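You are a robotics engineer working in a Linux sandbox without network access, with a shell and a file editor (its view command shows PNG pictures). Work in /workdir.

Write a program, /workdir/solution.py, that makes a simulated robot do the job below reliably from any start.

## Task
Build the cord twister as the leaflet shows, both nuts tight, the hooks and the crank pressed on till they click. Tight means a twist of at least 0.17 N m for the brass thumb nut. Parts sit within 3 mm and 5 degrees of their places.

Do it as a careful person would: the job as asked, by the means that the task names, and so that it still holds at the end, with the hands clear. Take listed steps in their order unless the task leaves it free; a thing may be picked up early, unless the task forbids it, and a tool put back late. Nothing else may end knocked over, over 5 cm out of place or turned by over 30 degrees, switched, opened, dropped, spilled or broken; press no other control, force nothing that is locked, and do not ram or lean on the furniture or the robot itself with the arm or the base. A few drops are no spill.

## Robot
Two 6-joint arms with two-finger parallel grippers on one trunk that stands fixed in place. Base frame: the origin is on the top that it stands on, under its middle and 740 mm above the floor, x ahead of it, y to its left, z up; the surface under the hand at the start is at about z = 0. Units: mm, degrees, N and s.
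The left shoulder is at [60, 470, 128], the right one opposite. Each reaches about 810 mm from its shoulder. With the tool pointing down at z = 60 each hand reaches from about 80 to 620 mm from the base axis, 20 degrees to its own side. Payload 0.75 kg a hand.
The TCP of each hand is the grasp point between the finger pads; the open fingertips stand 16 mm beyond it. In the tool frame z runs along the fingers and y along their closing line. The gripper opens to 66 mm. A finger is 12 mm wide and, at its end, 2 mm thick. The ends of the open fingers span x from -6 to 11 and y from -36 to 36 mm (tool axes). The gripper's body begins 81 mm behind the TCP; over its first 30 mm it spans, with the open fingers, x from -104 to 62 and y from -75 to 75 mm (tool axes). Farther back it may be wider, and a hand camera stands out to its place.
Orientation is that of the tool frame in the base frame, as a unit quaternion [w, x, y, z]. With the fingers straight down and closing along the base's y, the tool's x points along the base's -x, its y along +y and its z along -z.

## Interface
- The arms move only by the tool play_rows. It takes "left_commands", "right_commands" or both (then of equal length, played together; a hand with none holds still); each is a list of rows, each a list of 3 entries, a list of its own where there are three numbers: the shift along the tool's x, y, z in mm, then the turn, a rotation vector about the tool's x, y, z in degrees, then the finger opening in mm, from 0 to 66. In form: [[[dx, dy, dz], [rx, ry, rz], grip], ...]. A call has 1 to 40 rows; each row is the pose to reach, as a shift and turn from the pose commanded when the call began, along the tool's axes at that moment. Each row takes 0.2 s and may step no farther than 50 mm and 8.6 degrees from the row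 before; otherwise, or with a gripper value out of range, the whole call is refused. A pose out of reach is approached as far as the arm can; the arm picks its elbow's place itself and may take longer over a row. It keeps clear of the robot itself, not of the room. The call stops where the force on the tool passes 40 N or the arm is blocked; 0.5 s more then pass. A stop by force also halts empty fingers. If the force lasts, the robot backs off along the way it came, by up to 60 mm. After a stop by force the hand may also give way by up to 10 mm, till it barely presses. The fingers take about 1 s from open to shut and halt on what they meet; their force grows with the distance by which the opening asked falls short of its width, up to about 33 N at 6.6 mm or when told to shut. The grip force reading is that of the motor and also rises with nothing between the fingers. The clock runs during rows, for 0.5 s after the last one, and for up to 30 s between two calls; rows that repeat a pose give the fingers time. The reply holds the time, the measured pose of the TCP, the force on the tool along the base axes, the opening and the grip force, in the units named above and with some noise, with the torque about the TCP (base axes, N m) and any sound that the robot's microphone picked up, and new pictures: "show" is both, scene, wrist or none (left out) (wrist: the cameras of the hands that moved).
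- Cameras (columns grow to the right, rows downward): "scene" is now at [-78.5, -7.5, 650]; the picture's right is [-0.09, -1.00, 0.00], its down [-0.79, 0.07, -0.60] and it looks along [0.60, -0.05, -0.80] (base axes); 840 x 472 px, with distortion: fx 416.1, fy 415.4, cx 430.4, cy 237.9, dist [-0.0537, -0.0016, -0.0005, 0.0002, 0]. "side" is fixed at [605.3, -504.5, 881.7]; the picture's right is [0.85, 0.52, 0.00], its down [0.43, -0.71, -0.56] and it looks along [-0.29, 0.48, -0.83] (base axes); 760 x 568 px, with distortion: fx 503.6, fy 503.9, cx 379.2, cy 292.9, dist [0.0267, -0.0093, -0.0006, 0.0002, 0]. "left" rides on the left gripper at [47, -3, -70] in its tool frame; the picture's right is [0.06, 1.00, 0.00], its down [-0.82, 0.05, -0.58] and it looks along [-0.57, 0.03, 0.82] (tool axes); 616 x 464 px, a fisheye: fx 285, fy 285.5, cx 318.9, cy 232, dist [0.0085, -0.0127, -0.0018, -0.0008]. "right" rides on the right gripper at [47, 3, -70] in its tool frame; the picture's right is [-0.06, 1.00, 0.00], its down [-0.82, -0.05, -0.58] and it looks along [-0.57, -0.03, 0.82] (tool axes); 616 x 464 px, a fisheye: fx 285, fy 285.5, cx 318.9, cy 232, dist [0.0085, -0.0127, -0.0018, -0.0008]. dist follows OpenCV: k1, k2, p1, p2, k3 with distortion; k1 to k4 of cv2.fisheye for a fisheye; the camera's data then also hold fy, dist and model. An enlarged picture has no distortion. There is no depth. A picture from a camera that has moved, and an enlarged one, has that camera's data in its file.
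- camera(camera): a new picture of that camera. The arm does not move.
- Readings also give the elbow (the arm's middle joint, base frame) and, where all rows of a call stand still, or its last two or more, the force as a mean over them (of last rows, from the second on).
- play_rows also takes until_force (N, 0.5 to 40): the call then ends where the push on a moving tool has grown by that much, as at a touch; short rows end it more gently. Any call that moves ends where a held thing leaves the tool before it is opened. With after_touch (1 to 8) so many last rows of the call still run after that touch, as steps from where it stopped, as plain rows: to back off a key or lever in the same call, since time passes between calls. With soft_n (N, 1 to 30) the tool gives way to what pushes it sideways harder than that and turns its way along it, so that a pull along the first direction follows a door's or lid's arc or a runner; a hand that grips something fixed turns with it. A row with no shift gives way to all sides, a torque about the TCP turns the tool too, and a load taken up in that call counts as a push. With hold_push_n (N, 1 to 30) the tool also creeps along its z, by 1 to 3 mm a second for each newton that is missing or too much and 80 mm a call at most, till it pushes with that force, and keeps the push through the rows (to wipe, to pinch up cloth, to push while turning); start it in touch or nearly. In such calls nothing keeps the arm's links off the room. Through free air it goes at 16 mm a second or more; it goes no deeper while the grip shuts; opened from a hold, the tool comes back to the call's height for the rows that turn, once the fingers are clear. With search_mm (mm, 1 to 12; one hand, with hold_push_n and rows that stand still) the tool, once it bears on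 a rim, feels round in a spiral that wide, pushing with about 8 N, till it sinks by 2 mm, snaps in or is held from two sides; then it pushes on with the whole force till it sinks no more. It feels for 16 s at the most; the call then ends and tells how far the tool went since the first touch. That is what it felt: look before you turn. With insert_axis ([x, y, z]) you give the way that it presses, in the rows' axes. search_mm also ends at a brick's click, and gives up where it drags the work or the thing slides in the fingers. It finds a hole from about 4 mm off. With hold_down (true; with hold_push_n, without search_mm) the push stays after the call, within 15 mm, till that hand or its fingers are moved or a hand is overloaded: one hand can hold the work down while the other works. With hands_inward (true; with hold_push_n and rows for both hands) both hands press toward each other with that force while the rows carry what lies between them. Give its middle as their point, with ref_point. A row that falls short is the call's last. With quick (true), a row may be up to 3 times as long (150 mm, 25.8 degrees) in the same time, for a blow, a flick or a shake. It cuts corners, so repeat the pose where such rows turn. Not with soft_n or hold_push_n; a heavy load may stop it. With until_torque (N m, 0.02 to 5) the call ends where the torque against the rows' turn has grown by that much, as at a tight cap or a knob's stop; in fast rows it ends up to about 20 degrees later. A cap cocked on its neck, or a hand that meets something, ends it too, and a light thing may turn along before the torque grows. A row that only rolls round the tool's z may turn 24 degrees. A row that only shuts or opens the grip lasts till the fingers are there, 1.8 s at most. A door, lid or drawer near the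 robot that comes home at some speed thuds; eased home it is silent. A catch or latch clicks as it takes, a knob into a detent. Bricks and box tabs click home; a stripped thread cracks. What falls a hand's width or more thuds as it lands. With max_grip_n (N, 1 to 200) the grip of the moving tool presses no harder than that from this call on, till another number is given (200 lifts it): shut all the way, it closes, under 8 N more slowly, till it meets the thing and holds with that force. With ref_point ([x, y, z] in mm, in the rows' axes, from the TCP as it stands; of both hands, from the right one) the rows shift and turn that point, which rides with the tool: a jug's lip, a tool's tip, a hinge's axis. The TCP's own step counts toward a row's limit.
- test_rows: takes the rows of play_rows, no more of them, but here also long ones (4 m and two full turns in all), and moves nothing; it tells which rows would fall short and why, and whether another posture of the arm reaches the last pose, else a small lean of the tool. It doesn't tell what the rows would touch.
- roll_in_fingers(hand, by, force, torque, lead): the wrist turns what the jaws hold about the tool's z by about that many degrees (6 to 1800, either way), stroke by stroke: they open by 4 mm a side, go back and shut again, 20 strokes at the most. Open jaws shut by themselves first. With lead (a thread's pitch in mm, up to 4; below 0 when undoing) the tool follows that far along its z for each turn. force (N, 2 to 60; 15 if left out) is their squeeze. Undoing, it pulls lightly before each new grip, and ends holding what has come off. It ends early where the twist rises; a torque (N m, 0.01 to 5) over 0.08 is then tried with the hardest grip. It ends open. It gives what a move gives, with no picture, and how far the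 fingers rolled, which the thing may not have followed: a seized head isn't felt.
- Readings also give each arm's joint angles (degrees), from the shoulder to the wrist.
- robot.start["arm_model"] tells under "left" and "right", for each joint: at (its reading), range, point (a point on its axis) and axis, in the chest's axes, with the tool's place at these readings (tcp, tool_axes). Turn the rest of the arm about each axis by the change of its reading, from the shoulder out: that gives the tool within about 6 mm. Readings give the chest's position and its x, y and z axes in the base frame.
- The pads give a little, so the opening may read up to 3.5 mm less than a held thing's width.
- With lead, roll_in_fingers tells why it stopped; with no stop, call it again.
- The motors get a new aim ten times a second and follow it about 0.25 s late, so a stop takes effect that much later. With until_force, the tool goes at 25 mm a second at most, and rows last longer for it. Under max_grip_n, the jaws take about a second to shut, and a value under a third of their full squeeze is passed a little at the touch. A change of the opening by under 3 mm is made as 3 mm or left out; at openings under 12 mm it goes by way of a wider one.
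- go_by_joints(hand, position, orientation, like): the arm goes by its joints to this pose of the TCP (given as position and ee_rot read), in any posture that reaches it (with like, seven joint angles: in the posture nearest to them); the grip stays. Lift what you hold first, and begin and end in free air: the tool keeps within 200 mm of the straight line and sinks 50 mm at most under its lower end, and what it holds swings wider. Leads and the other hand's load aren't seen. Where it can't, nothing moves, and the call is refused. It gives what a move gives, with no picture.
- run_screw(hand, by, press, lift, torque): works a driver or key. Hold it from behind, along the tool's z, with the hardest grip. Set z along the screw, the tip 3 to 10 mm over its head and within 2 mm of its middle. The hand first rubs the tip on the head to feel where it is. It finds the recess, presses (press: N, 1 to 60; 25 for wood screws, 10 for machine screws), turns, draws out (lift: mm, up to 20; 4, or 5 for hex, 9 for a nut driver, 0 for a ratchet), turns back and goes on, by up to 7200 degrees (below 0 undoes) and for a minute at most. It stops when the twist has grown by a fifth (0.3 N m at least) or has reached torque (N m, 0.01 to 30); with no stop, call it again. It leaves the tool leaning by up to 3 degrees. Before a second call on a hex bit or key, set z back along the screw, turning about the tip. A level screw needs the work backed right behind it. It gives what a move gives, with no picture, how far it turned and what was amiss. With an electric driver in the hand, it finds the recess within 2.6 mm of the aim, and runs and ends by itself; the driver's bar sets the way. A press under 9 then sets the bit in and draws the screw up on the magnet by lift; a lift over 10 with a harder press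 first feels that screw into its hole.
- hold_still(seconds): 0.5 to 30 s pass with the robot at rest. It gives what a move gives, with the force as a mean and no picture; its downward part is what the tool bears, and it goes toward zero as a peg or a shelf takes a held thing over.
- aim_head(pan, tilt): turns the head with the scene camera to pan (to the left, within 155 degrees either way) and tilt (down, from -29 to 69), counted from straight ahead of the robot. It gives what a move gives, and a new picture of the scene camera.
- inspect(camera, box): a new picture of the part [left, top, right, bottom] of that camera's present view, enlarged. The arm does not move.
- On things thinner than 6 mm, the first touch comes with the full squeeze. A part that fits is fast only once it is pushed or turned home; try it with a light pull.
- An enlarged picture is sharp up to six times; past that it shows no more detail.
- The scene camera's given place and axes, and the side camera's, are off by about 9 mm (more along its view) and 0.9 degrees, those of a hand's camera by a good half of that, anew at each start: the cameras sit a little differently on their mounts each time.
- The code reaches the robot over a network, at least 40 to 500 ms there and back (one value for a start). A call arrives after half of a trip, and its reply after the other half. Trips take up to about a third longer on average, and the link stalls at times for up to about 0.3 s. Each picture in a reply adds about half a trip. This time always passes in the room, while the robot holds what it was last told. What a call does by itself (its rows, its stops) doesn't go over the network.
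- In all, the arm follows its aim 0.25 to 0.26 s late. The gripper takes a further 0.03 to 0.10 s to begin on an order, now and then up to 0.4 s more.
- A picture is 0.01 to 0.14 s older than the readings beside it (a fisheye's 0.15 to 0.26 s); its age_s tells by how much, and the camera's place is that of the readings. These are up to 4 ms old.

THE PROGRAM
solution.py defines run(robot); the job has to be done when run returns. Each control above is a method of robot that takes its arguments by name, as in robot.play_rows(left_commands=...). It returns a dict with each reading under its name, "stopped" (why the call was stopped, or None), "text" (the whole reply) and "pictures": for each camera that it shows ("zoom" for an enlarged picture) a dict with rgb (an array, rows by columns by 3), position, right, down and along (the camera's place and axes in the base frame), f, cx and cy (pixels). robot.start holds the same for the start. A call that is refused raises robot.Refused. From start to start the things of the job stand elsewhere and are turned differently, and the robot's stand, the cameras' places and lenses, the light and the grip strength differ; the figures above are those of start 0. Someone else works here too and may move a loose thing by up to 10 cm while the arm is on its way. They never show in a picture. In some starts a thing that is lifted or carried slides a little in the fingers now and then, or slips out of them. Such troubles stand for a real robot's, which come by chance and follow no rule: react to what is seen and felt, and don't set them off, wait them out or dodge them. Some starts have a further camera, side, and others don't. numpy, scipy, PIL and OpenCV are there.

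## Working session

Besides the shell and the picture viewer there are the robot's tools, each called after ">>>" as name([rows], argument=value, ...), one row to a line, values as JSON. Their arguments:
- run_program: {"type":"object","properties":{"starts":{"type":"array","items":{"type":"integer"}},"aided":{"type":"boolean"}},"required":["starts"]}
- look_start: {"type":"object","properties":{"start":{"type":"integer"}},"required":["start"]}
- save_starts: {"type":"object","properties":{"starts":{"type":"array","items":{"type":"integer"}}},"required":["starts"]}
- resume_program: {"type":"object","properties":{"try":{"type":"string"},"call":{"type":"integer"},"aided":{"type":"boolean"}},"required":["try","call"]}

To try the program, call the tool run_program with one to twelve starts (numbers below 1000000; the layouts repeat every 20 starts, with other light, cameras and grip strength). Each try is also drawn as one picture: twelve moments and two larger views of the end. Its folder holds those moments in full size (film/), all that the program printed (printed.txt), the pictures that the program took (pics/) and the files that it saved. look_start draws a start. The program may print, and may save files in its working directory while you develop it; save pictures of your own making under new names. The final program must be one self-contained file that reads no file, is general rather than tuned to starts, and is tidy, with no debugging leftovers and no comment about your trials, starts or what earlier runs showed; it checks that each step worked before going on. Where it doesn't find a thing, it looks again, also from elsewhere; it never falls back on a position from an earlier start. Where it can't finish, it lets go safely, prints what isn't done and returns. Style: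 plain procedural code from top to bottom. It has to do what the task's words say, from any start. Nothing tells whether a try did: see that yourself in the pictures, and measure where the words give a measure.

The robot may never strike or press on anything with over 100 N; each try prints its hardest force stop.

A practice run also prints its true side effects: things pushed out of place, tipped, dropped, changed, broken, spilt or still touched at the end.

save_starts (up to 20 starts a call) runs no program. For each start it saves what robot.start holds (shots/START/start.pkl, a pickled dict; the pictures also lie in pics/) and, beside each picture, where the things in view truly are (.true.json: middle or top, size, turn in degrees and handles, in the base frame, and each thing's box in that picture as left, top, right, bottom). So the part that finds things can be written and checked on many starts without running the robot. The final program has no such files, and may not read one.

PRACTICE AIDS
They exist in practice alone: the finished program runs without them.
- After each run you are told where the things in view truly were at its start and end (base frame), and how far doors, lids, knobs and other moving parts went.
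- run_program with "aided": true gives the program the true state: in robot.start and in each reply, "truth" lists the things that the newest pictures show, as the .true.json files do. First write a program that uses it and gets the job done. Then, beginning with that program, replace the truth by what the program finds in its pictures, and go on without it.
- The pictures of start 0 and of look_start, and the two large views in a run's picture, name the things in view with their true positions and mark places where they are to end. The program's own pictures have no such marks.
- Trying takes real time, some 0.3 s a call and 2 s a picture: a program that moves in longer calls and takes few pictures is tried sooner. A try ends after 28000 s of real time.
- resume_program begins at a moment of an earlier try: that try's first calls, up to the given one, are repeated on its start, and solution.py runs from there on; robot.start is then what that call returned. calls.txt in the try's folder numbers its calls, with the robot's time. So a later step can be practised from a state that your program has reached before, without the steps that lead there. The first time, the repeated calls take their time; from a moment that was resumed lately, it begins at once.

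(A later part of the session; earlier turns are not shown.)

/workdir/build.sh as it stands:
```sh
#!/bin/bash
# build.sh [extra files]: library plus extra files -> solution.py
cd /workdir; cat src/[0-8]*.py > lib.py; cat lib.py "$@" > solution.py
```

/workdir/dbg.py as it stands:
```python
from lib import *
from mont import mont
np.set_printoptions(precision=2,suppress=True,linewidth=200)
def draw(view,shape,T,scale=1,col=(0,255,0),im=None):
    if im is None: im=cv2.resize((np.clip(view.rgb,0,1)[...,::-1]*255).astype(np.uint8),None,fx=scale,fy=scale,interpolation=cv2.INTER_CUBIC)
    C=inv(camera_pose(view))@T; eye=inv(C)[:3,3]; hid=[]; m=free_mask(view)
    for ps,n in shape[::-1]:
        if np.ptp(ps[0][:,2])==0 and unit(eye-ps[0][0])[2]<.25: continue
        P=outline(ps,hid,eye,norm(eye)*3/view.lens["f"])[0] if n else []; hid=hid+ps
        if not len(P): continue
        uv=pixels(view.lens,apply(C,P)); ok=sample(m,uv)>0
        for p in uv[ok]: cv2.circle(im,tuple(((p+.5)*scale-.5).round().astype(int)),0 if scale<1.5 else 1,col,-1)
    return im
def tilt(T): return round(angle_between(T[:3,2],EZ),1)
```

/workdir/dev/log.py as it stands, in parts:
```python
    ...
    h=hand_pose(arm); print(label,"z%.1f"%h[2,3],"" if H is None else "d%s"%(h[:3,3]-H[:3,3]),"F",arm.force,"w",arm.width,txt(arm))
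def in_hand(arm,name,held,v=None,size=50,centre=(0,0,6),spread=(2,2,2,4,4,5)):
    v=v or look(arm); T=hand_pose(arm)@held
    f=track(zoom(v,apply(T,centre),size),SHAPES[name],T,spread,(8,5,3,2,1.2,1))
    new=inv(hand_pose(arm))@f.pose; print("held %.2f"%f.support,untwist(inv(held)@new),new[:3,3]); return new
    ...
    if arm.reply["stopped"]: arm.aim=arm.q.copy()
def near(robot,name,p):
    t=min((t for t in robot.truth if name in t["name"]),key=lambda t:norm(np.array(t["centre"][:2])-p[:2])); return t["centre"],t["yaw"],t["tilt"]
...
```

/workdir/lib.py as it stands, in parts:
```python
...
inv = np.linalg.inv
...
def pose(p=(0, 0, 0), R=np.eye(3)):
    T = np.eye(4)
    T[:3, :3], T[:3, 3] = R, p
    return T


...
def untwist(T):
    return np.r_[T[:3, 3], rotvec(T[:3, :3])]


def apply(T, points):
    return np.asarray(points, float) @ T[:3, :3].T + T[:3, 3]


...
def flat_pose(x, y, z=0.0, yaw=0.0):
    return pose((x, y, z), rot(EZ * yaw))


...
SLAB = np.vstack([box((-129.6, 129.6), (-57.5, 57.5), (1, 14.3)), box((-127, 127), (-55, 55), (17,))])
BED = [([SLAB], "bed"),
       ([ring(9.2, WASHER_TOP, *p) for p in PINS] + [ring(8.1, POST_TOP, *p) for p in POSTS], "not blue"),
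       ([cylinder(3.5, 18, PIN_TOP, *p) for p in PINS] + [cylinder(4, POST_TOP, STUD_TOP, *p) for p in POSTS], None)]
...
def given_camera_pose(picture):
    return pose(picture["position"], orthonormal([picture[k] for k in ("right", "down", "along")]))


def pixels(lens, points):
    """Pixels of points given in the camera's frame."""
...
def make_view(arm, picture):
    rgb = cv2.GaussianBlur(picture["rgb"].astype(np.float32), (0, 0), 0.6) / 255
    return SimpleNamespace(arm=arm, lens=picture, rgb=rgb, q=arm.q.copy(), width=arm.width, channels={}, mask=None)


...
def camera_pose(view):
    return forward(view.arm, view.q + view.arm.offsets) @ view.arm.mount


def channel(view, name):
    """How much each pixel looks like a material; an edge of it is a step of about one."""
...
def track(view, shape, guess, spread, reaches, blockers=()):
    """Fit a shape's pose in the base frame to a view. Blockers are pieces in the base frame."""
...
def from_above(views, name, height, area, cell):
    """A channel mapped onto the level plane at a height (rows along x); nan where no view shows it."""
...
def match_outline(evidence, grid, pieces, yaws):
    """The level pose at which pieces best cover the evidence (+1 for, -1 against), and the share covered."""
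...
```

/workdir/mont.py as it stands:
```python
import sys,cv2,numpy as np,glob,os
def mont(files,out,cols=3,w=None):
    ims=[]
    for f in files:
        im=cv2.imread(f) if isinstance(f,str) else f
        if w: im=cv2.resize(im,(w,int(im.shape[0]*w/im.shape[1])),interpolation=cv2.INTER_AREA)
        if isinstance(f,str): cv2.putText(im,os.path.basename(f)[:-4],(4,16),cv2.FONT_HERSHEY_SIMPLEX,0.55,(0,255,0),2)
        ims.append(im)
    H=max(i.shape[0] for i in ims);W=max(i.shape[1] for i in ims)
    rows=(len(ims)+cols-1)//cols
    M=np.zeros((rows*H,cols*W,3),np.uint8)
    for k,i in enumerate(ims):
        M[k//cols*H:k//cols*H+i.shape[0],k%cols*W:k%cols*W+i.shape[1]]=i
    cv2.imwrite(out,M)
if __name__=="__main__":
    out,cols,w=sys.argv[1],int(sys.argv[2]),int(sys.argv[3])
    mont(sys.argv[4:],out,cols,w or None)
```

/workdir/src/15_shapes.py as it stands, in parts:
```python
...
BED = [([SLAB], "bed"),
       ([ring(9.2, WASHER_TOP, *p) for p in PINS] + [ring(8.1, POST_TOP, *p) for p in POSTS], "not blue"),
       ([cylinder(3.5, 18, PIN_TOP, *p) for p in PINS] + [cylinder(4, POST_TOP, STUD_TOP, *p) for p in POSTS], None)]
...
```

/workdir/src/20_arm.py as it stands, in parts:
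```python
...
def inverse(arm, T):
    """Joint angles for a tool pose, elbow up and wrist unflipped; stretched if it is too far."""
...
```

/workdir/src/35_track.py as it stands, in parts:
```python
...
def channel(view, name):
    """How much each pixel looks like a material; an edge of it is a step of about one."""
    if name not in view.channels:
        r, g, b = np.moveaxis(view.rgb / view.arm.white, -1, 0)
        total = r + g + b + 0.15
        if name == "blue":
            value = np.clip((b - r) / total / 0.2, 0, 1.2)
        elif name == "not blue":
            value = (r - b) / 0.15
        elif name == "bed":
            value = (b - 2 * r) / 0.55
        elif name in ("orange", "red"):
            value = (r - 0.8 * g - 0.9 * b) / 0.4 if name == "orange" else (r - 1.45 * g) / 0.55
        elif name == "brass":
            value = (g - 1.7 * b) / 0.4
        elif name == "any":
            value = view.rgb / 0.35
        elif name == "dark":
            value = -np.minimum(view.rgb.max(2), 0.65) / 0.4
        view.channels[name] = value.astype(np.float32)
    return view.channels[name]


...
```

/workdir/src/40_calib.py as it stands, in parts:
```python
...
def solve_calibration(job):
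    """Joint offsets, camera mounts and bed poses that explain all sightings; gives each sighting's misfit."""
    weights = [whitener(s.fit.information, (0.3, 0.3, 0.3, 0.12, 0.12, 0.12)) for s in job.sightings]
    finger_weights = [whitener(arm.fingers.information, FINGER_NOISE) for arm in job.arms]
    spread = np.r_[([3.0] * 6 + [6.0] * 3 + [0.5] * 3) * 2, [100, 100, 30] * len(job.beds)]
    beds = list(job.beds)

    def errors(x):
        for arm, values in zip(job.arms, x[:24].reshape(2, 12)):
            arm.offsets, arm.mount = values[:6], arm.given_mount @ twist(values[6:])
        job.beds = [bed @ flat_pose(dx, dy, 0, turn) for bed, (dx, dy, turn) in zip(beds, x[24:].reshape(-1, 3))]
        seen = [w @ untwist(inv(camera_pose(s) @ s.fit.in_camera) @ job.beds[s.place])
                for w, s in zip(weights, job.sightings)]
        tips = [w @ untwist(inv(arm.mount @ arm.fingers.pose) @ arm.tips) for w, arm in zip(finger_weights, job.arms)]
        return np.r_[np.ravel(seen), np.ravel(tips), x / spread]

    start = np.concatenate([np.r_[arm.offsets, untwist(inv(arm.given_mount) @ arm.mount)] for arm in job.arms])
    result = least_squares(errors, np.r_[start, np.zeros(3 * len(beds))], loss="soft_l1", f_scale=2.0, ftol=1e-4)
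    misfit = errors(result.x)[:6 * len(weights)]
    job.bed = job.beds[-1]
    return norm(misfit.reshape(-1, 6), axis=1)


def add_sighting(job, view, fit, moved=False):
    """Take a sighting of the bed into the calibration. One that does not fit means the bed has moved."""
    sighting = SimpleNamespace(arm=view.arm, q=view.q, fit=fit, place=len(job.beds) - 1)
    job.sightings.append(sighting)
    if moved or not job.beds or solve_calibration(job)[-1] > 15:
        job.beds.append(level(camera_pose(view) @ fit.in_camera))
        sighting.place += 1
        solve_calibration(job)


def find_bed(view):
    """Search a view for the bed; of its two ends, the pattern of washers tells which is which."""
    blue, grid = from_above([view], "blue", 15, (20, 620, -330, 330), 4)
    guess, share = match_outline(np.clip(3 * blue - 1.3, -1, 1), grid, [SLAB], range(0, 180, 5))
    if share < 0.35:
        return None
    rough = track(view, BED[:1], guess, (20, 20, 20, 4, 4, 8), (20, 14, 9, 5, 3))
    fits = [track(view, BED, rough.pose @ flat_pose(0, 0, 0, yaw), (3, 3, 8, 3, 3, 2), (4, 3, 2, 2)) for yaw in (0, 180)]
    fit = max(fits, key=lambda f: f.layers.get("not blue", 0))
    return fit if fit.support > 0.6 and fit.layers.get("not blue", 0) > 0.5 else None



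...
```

View /workdir/start0/pics/000_scene.png

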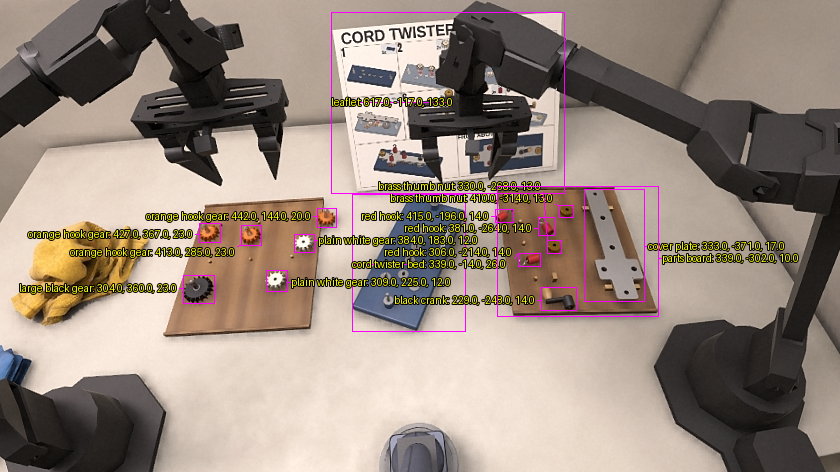

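```bash
cd /workdir && cd runs/020_start12/pics && python3 /workdir/mont.py /workdir/tmp/m.png 4 400 000_scene.png 010_left.png 014_left.png 018_left.png 026_right.png 029_right.png 033_right.png 041_left.png 045_left.png 052_left.png 058_left.png 062_left.png; cat ../calls.txt | head -80
```

```text
1 2.4 s play_rows
2 3.5 s play_rows
3 5.9 s play_rows
4 7.7 s play_rows
5 9.9 s play_rows
6 11.8 s play_rows
7 12.9 s hold_still
8 12.9 s camera
9 16.1 s play_rows
10 17.1 s hold_still
11 17.2 s camera
12 22.2 s play_rows
13 23.3 s hold_still
14 23.3 s camera
15 26.5 s play_rows
16 28.9 s play_rows
17 31.1 s play_rows
18 33.2 s play_rows
19 34.2 s hold_still
20 34.3 s camera
21 36.9 s play_rows
22 38.0 s hold_still
23 38.0 s camera
24 42.4 s play_rows
25 43.5 s hold_still
26 43.5 s camera
27 47.3 s play_rows
28 48.1 s play_rows
29 53.8 s play_rows
30 57.8 s play_rows
31 58.8 s hold_still
32 58.9 s camera
33 61.8 s play_rows
34 62.9 s hold_still
35 62.9 s camera
36 67.2 s play_rows
37 70.6 s play_rows
38 74.7 s play_rows
39 75.8 s hold_still
40 75.8 s camera
41 79.7 s play_rows
42 83.1 s play_rows
43 85.8 s play_rows
44 86.9 s hold_still
45 86.9 s camera
46 93.5 s play_rows
47 94.6 s hold_still
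48 94.7 s camera
49 96.8 s play_rows
50 97.8 s hold_still
51 97.9 s camera
52 103.9 s play_rows
53 108.9 s play_rows
54 111.4 s play_rows
55 113.9 s play_rows
56 116.8 s play_rows
57 117.9 s hold_still
58 117.9 s camera
59 122.5 s play_rows
60 124.3 s play_rows
61 125.3 s play_rows
62 129.3 s play_rows
63 130.4 s hold_still
64 130.4 s camera
65 135.3 s play_rows
66 136.4 s play_rows
67 137.5 s hold_still
68 137.5 s camera
69 142.6 s play_rows
70 145.6 s play_rows
71 146.6 s hold_still
72 146.7 s camera
73 148.8 s play_rows
74 149.8 s hold_still
75 149.9 s camera
76 155.9 s play_rows
77 157.1 s play_rows
78 159.6 s play_rows
79 160.6 s hold_still
80 160.7 s camera
```

View /workdir/tmp/m.png

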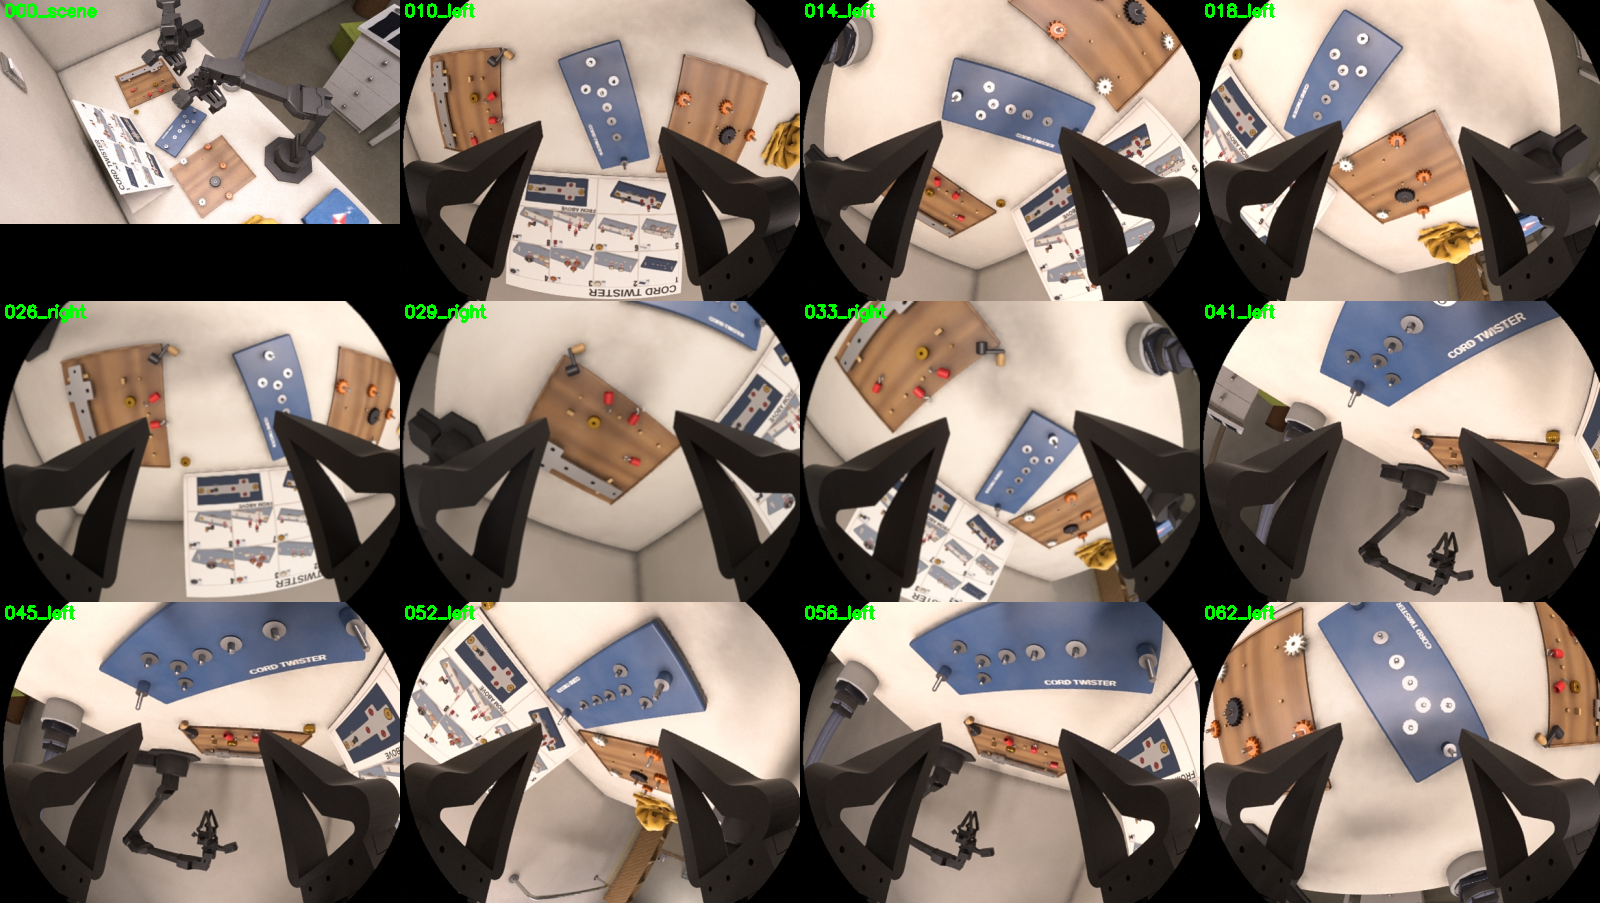

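```bash
cd /workdir && cat > tmp/a.py <<'E'
from dbg import *
import pickle
job=pickle.load(open('runs/020_start12/s1.pkl','rb'))
for a in job.arms: print(a.side,a.offsets,untwist(inv(a.given_mount)@a.mount),a.white,a.fingers.support,a.fingers.count,untwist(inv(inv(a.given_mount)@a.tips)@a.fingers.pose))
for s in job.sightings: print(s.arm.side,s.q,s.fit.support,s.fit.layers,untwist(s.fit.pose),untwist(s.fit.in_camera))
E
./py tmp/a.py; cat runs/020_start12/pics/010_left.json
```

```text
left [55.15  0.23 -0.42  1.52  0.93  0.67] [ 2.89 -3.23 -5.25  0.03 -0.    0.1 ] [1.1  0.99 0.91] 1.0 60 [-5.91 -2.55  2.25  0.22  0.05 -0.07]
right [ 27.43   2.19  -4.5   -1.02   0.71 -95.18] [-3.38  2.68  2.59  0.23  0.11 -0.06] [1.09 1.   0.91] 1.0 60 [ 3.16  3.4  -0.84  0.04 -0.06  0.08]
left [ 63.11   9.22  76.09  -0.16  95.45 117.87] 0.81640625 {np.str_('bed'): np.float64(0.9704142011834319), np.str_('not blue'): np.float64(0.5172413793103449)} [366.02  73.48   1.71  -1.39  -1.75  19.78] [-131.22 -110.02  300.08  -70.89 -143.66  -48.25]
right [ 62.28  24.02  46.98   0.08 108.98  62.18] 0.912568306010929 {np.str_('bed'): np.float64(1.0), np.str_('not blue'): np.float64(0.5555555555555556)} [ 357.91   82.59   -1.77   -0.06    0.61 -157.33] [ 151.48 -101.47  352.45  -82.91  132.33   42.34]
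left [ 33.07  21.18  89.4   41.88  69.72 -77.  ] 0.8693586698337292 {np.str_('bed'): np.float64(0.7865612648221344), np.str_('not blue'): np.float64(0.9940476190476191)} [ 83.82 -31.51   1.35 -11.06  -8.68 -32.67] [  17.49 -110.88  164.91 -108.13   13.33   33.72]
{"position": [227.7, 59.4, 345.1], "right": [-0.0578, 0.9984, -0.0009], "down": [0.8149, 0.0476, 0.5777], "along": [0.5768, 0.0327, -0.8162], "f": 285.0, "cx": 318.9, "cy": 232.0, "fy": 285.5, "dist": [0.0085, -0.0127, -0.0018, -0.0008], "model": "fisheye", "age_s": 0.18}
```

```bash
cd /workdir && cat > tmp/a.py <<'E'
from dbg import *
import pickle,json
job=pickle.load(open('runs/020_start12/s1.pkl','rb'))
A={a.side:a for a in job.arms}
for a in job.arms: a.offsets=np.zeros(6); a.mount=a.tips@inv(a.fingers.pose)
ims=[]
for n in "010_left 014_left 018_left 026_right 029_right 033_right".split():
    a=A[n[4:]]; p=json.load(open(f'runs/020_start12/pics/{n}.json')); p['rgb']=cv2.imread(f'runs/020_start12/pics/{n}.png')[...,::-1]
    a.q=inverse(a,given_camera_pose(p)@inv(a.given_mount)); a.width=66
    view=make_view(a,p)
    blue, grid = from_above([view], "blue", 15, (20, 620, -330, 330), 4)
    guess, share = match_outline(np.clip(3 * blue - 1.3, -1, 1), grid, [SLAB], range(0, 180, 5))
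    rough = track(view, BED[:1], guess, (20, 20, 20, 4, 4, 8), (20, 14, 9, 5, 3))
    fits = [track(view, BED, rough.pose @ flat_pose(0, 0, 0, yaw), (3, 3, 8, 3, 3, 2), (4, 3, 2, 2)) for yaw in (0, 180)]
    print(n,round(share,2),untwist(guess),untwist(rough.pose),round(rough.support,2),[[round(float(x),2) for x in f.layers.values()] for f in fits])
    if n[:3] in('010','014','026'):
        im=draw(view,BED,fits[0].pose,2); im=draw(view,BED,fits[1].pose,2,(0,0,255),im)
        c=pixels(view.lens,apply(inv(camera_pose(view)),rough.pose[:3,3]))*2
        x,y=np.clip(c.astype(int),250,[980,670]); ims.append(im[y-250:y+250,x-250:x+250])
        ch=cv2.resize(np.clip(channel(view,'not blue')*40+128,0,255).astype(np.uint8),None,fx=2,fy=2); ims.append(cv2.cvtColor(ch,cv2.COLOR_GRAY2BGR)[y-250:y+250,x-250:x+250])
mont(ims[::2]+ims[1::2],'tmp/m.png',3)
E
./py tmp/a.py
```

```text
010_left 0.62 [368.  74.   0.   0.   0.  20.] [367.08  74.85   2.84  -0.09  -1.15  20.23] 0.96 [[0.38, 0.97], [0.29, 0.97]]
014_left 0.58 [368.  78.   0.   0.   0.  20.] [365.12  75.71  -0.     1.56  -1.29  20.  ] 1.0 [[0.26, 1.0], [0.19, 1.0]]
018_left 0.51 [368.  74.   0.   0.   0.  20.] [366.13  73.25   2.69  -0.22  -1.43  19.82] 0.96 [[0.49, 0.97], [0.37, 0.96]]
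026_right 0.37 [360.  82.   0.   0.   0.  20.] [357.43  82.4   -1.36   0.01   0.19  22.76] 1.0 [[0.2, 1.0], [0.53, 1.0]]
029_right 0.24 [360.  82.   0.   0.   0.  20.] [357.36  84.39  -1.66   0.58   0.02  22.72] 1.0 [[0.88, 1.0], [0.16, 1.0]]
033_right 0.68 [360.  82.   0.   0.   0.  20.] [358.67  85.26  -3.44  -0.61  -0.73  22.42] 0.99 [[0.55, 1.0], [0.3, 1.0]]
```

View /workdir/tmp/m.png

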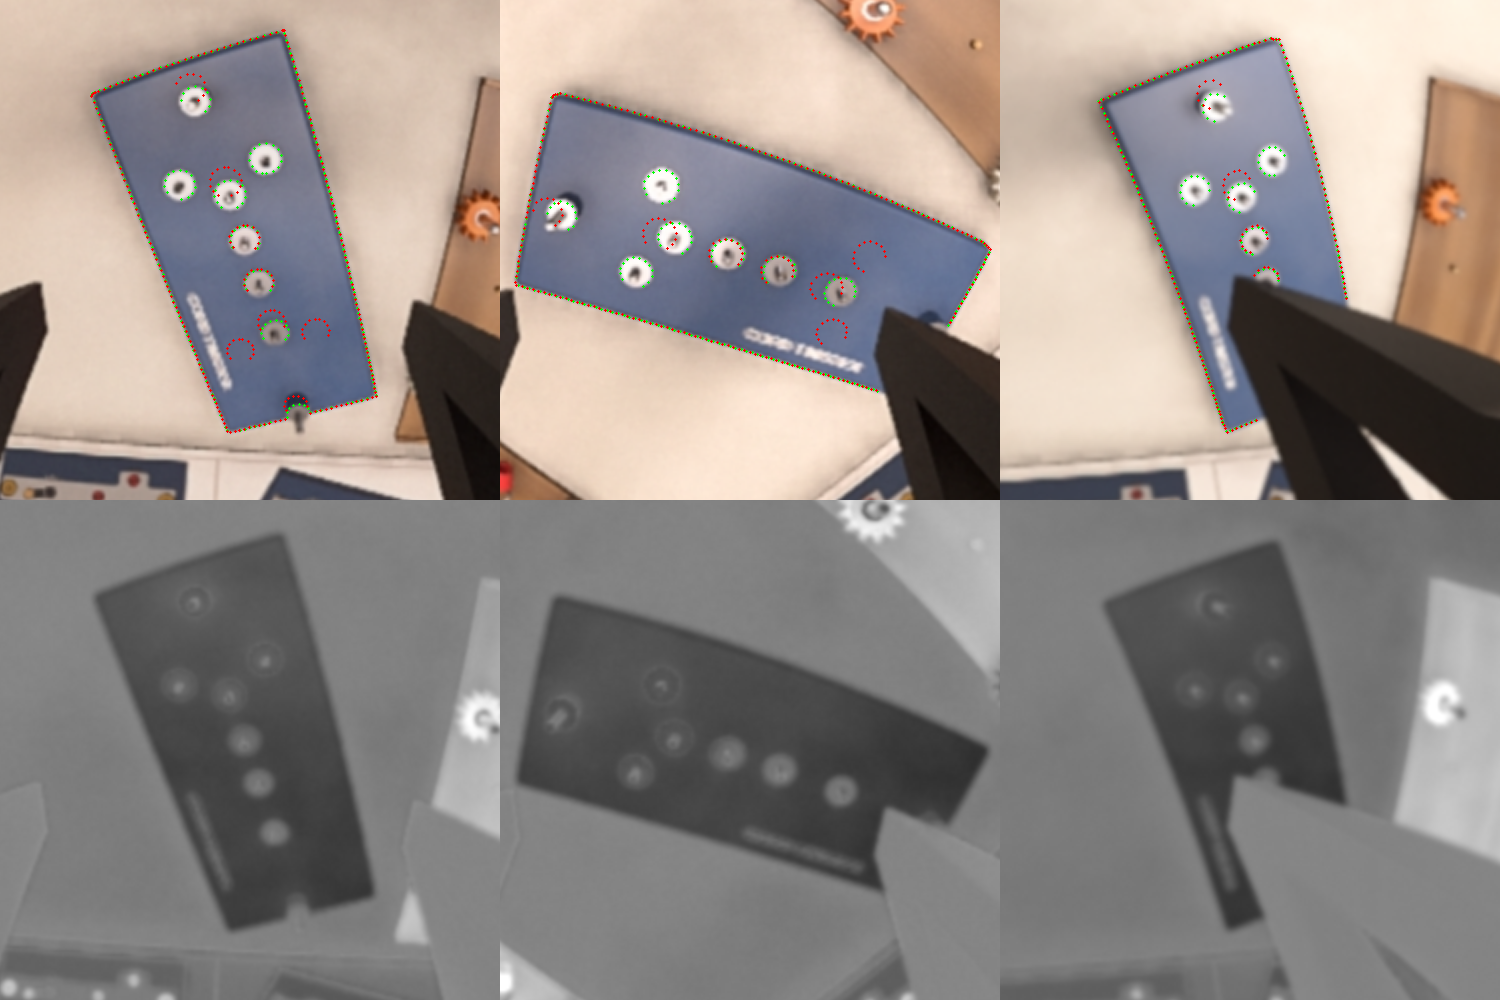

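```bash
cd /workdir && python3 - <<'E'
import re
def sub(f,a,b):
    s=open(f).read(); assert a in s,(f,a); open(f,'w').write(s.replace(a,b))
sub('src/35_track.py','''        elif name == "not blue":
            value = (r - b) / 0.15''','''        elif name == "steel":
            value = (view.rgb[..., 0] - 0.6 * view.rgb[..., 2]) / 0.2''')
sub('src/15_shapes.py','"not blue"','"steel"')
sub('src/40_calib.py','''    fit = max(fits, key=lambda f: f.layers.get("not blue", 0))
    return fit if fit.support > 0.6 and fit.layers.get("not blue", 0) > 0.5 else None
''','''    other, fit = sorted(fits, key=lambda f: f.layers.get("steel", 0))
    return fit if fit.support > 0.6 and fit.layers.get("steel", 0) > other.layers.get("steel", 0) + 0.25 else None''')
sub('src/40_calib.py','''        return np.r_[np.ravel(seen), np.ravel(tips), x / spread]''','''        return np.r_[np.ravel(seen) / (1 + np.ravel(seen) ** 2 / 16) ** 0.25, np.ravel(tips), x / spread]''')
sub('src/40_calib.py','''loss="soft_l1", f_scale=2.0, ftol=1e-4)''','''ftol=1e-4)''')
sub('src/40_calib.py','''solve_calibration(job)[-1] > 15''','''solve_calibration(job)[-1] > 11''')
s=open('dev/log.py').read()
i=s.index('def in_hand'); j=s.index('def near')
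open('dev/log.py','w').write(s[:i]+s[j:])
E
./build.sh dev/log.py dev/t11.py; sed -i "s/'not blue'/'steel'/" tmp/a.py; ./py tmp/a.py
```

```text
010_left 0.62 [368.  74.   0.   0.   0.  20.] [367.08  74.85   2.84  -0.09  -1.15  20.23] 0.96 [[0.97, 0.99], [0.98, 0.3]]
014_left 0.58 [368.  78.   0.   0.   0.  20.] [365.12  75.71  -0.     1.56  -1.29  20.  ] 1.0 [[1.0, 1.0], [1.0, 0.29]]
018_left 0.51 [368.  74.   0.   0.   0.  20.] [366.13  73.25   2.69  -0.22  -1.43  19.82] 0.96 [[0.96, 1.0], [0.97, 0.36]]
026_right 0.37 [360.  82.   0.   0.   0.  20.] [357.43  82.4   -1.36   0.01   0.19  22.76] 1.0 [[0.99, 1.0], [0.99, 0.49]]
029_right 0.24 [360.  82.   0.   0.   0.  20.] [357.36  84.39  -1.66   0.58   0.02  22.72] 1.0 [[1.0, 1.0], [1.0, 0.06]]
033_right 0.68 [360.  82.   0.   0.   0.  20.] [358.67  85.26  -3.44  -0.61  -0.73  22.42] 0.99 [[1.0, 0.87], [1.0, 0.3]]
```

```bash
cd /workdir && for d in runs/020_start1 runs/020_start12; do stat -c '%y %n' $d/solution.py $d/pics/010_left.png $d/s1.pkl $d/data.pkl $d/film.png; tail -1 $d/calls.txt; done; du -sh runs/020_start1; df -h . | tail -1
```

```text
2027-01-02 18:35:28.896346161 +0000 runs/020_start1/solution.py
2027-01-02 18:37:27.154531323 +0000 runs/020_start1/s1.pkl
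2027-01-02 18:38:46.304451064 +0000 runs/020_start1/data.pkl
1970-01-01 00:00:00.000000000 +0000 runs/020_start1/film.png
160 280.2 s play_rows
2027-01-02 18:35:29.873958423 +0000 runs/020_start12/solution.py
1970-01-01 00:00:00.000000000 +0000 runs/020_start12/pics/010_left.png
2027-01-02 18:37:14.843606266 +0000 runs/020_start12/s1.pkl
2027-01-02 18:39:38.948452989 +0000 runs/020_start12/data.pkl
1970-01-01 00:00:00.000000000 +0000 runs/020_start12/film.png
158 242.7 s play_rows
55M	runs/020_start1
/dev/vda        252G  2.5G   79G   4% /
stat: cannot statx 'runs/020_start1/pics/010_left.png': No such file or directory
```

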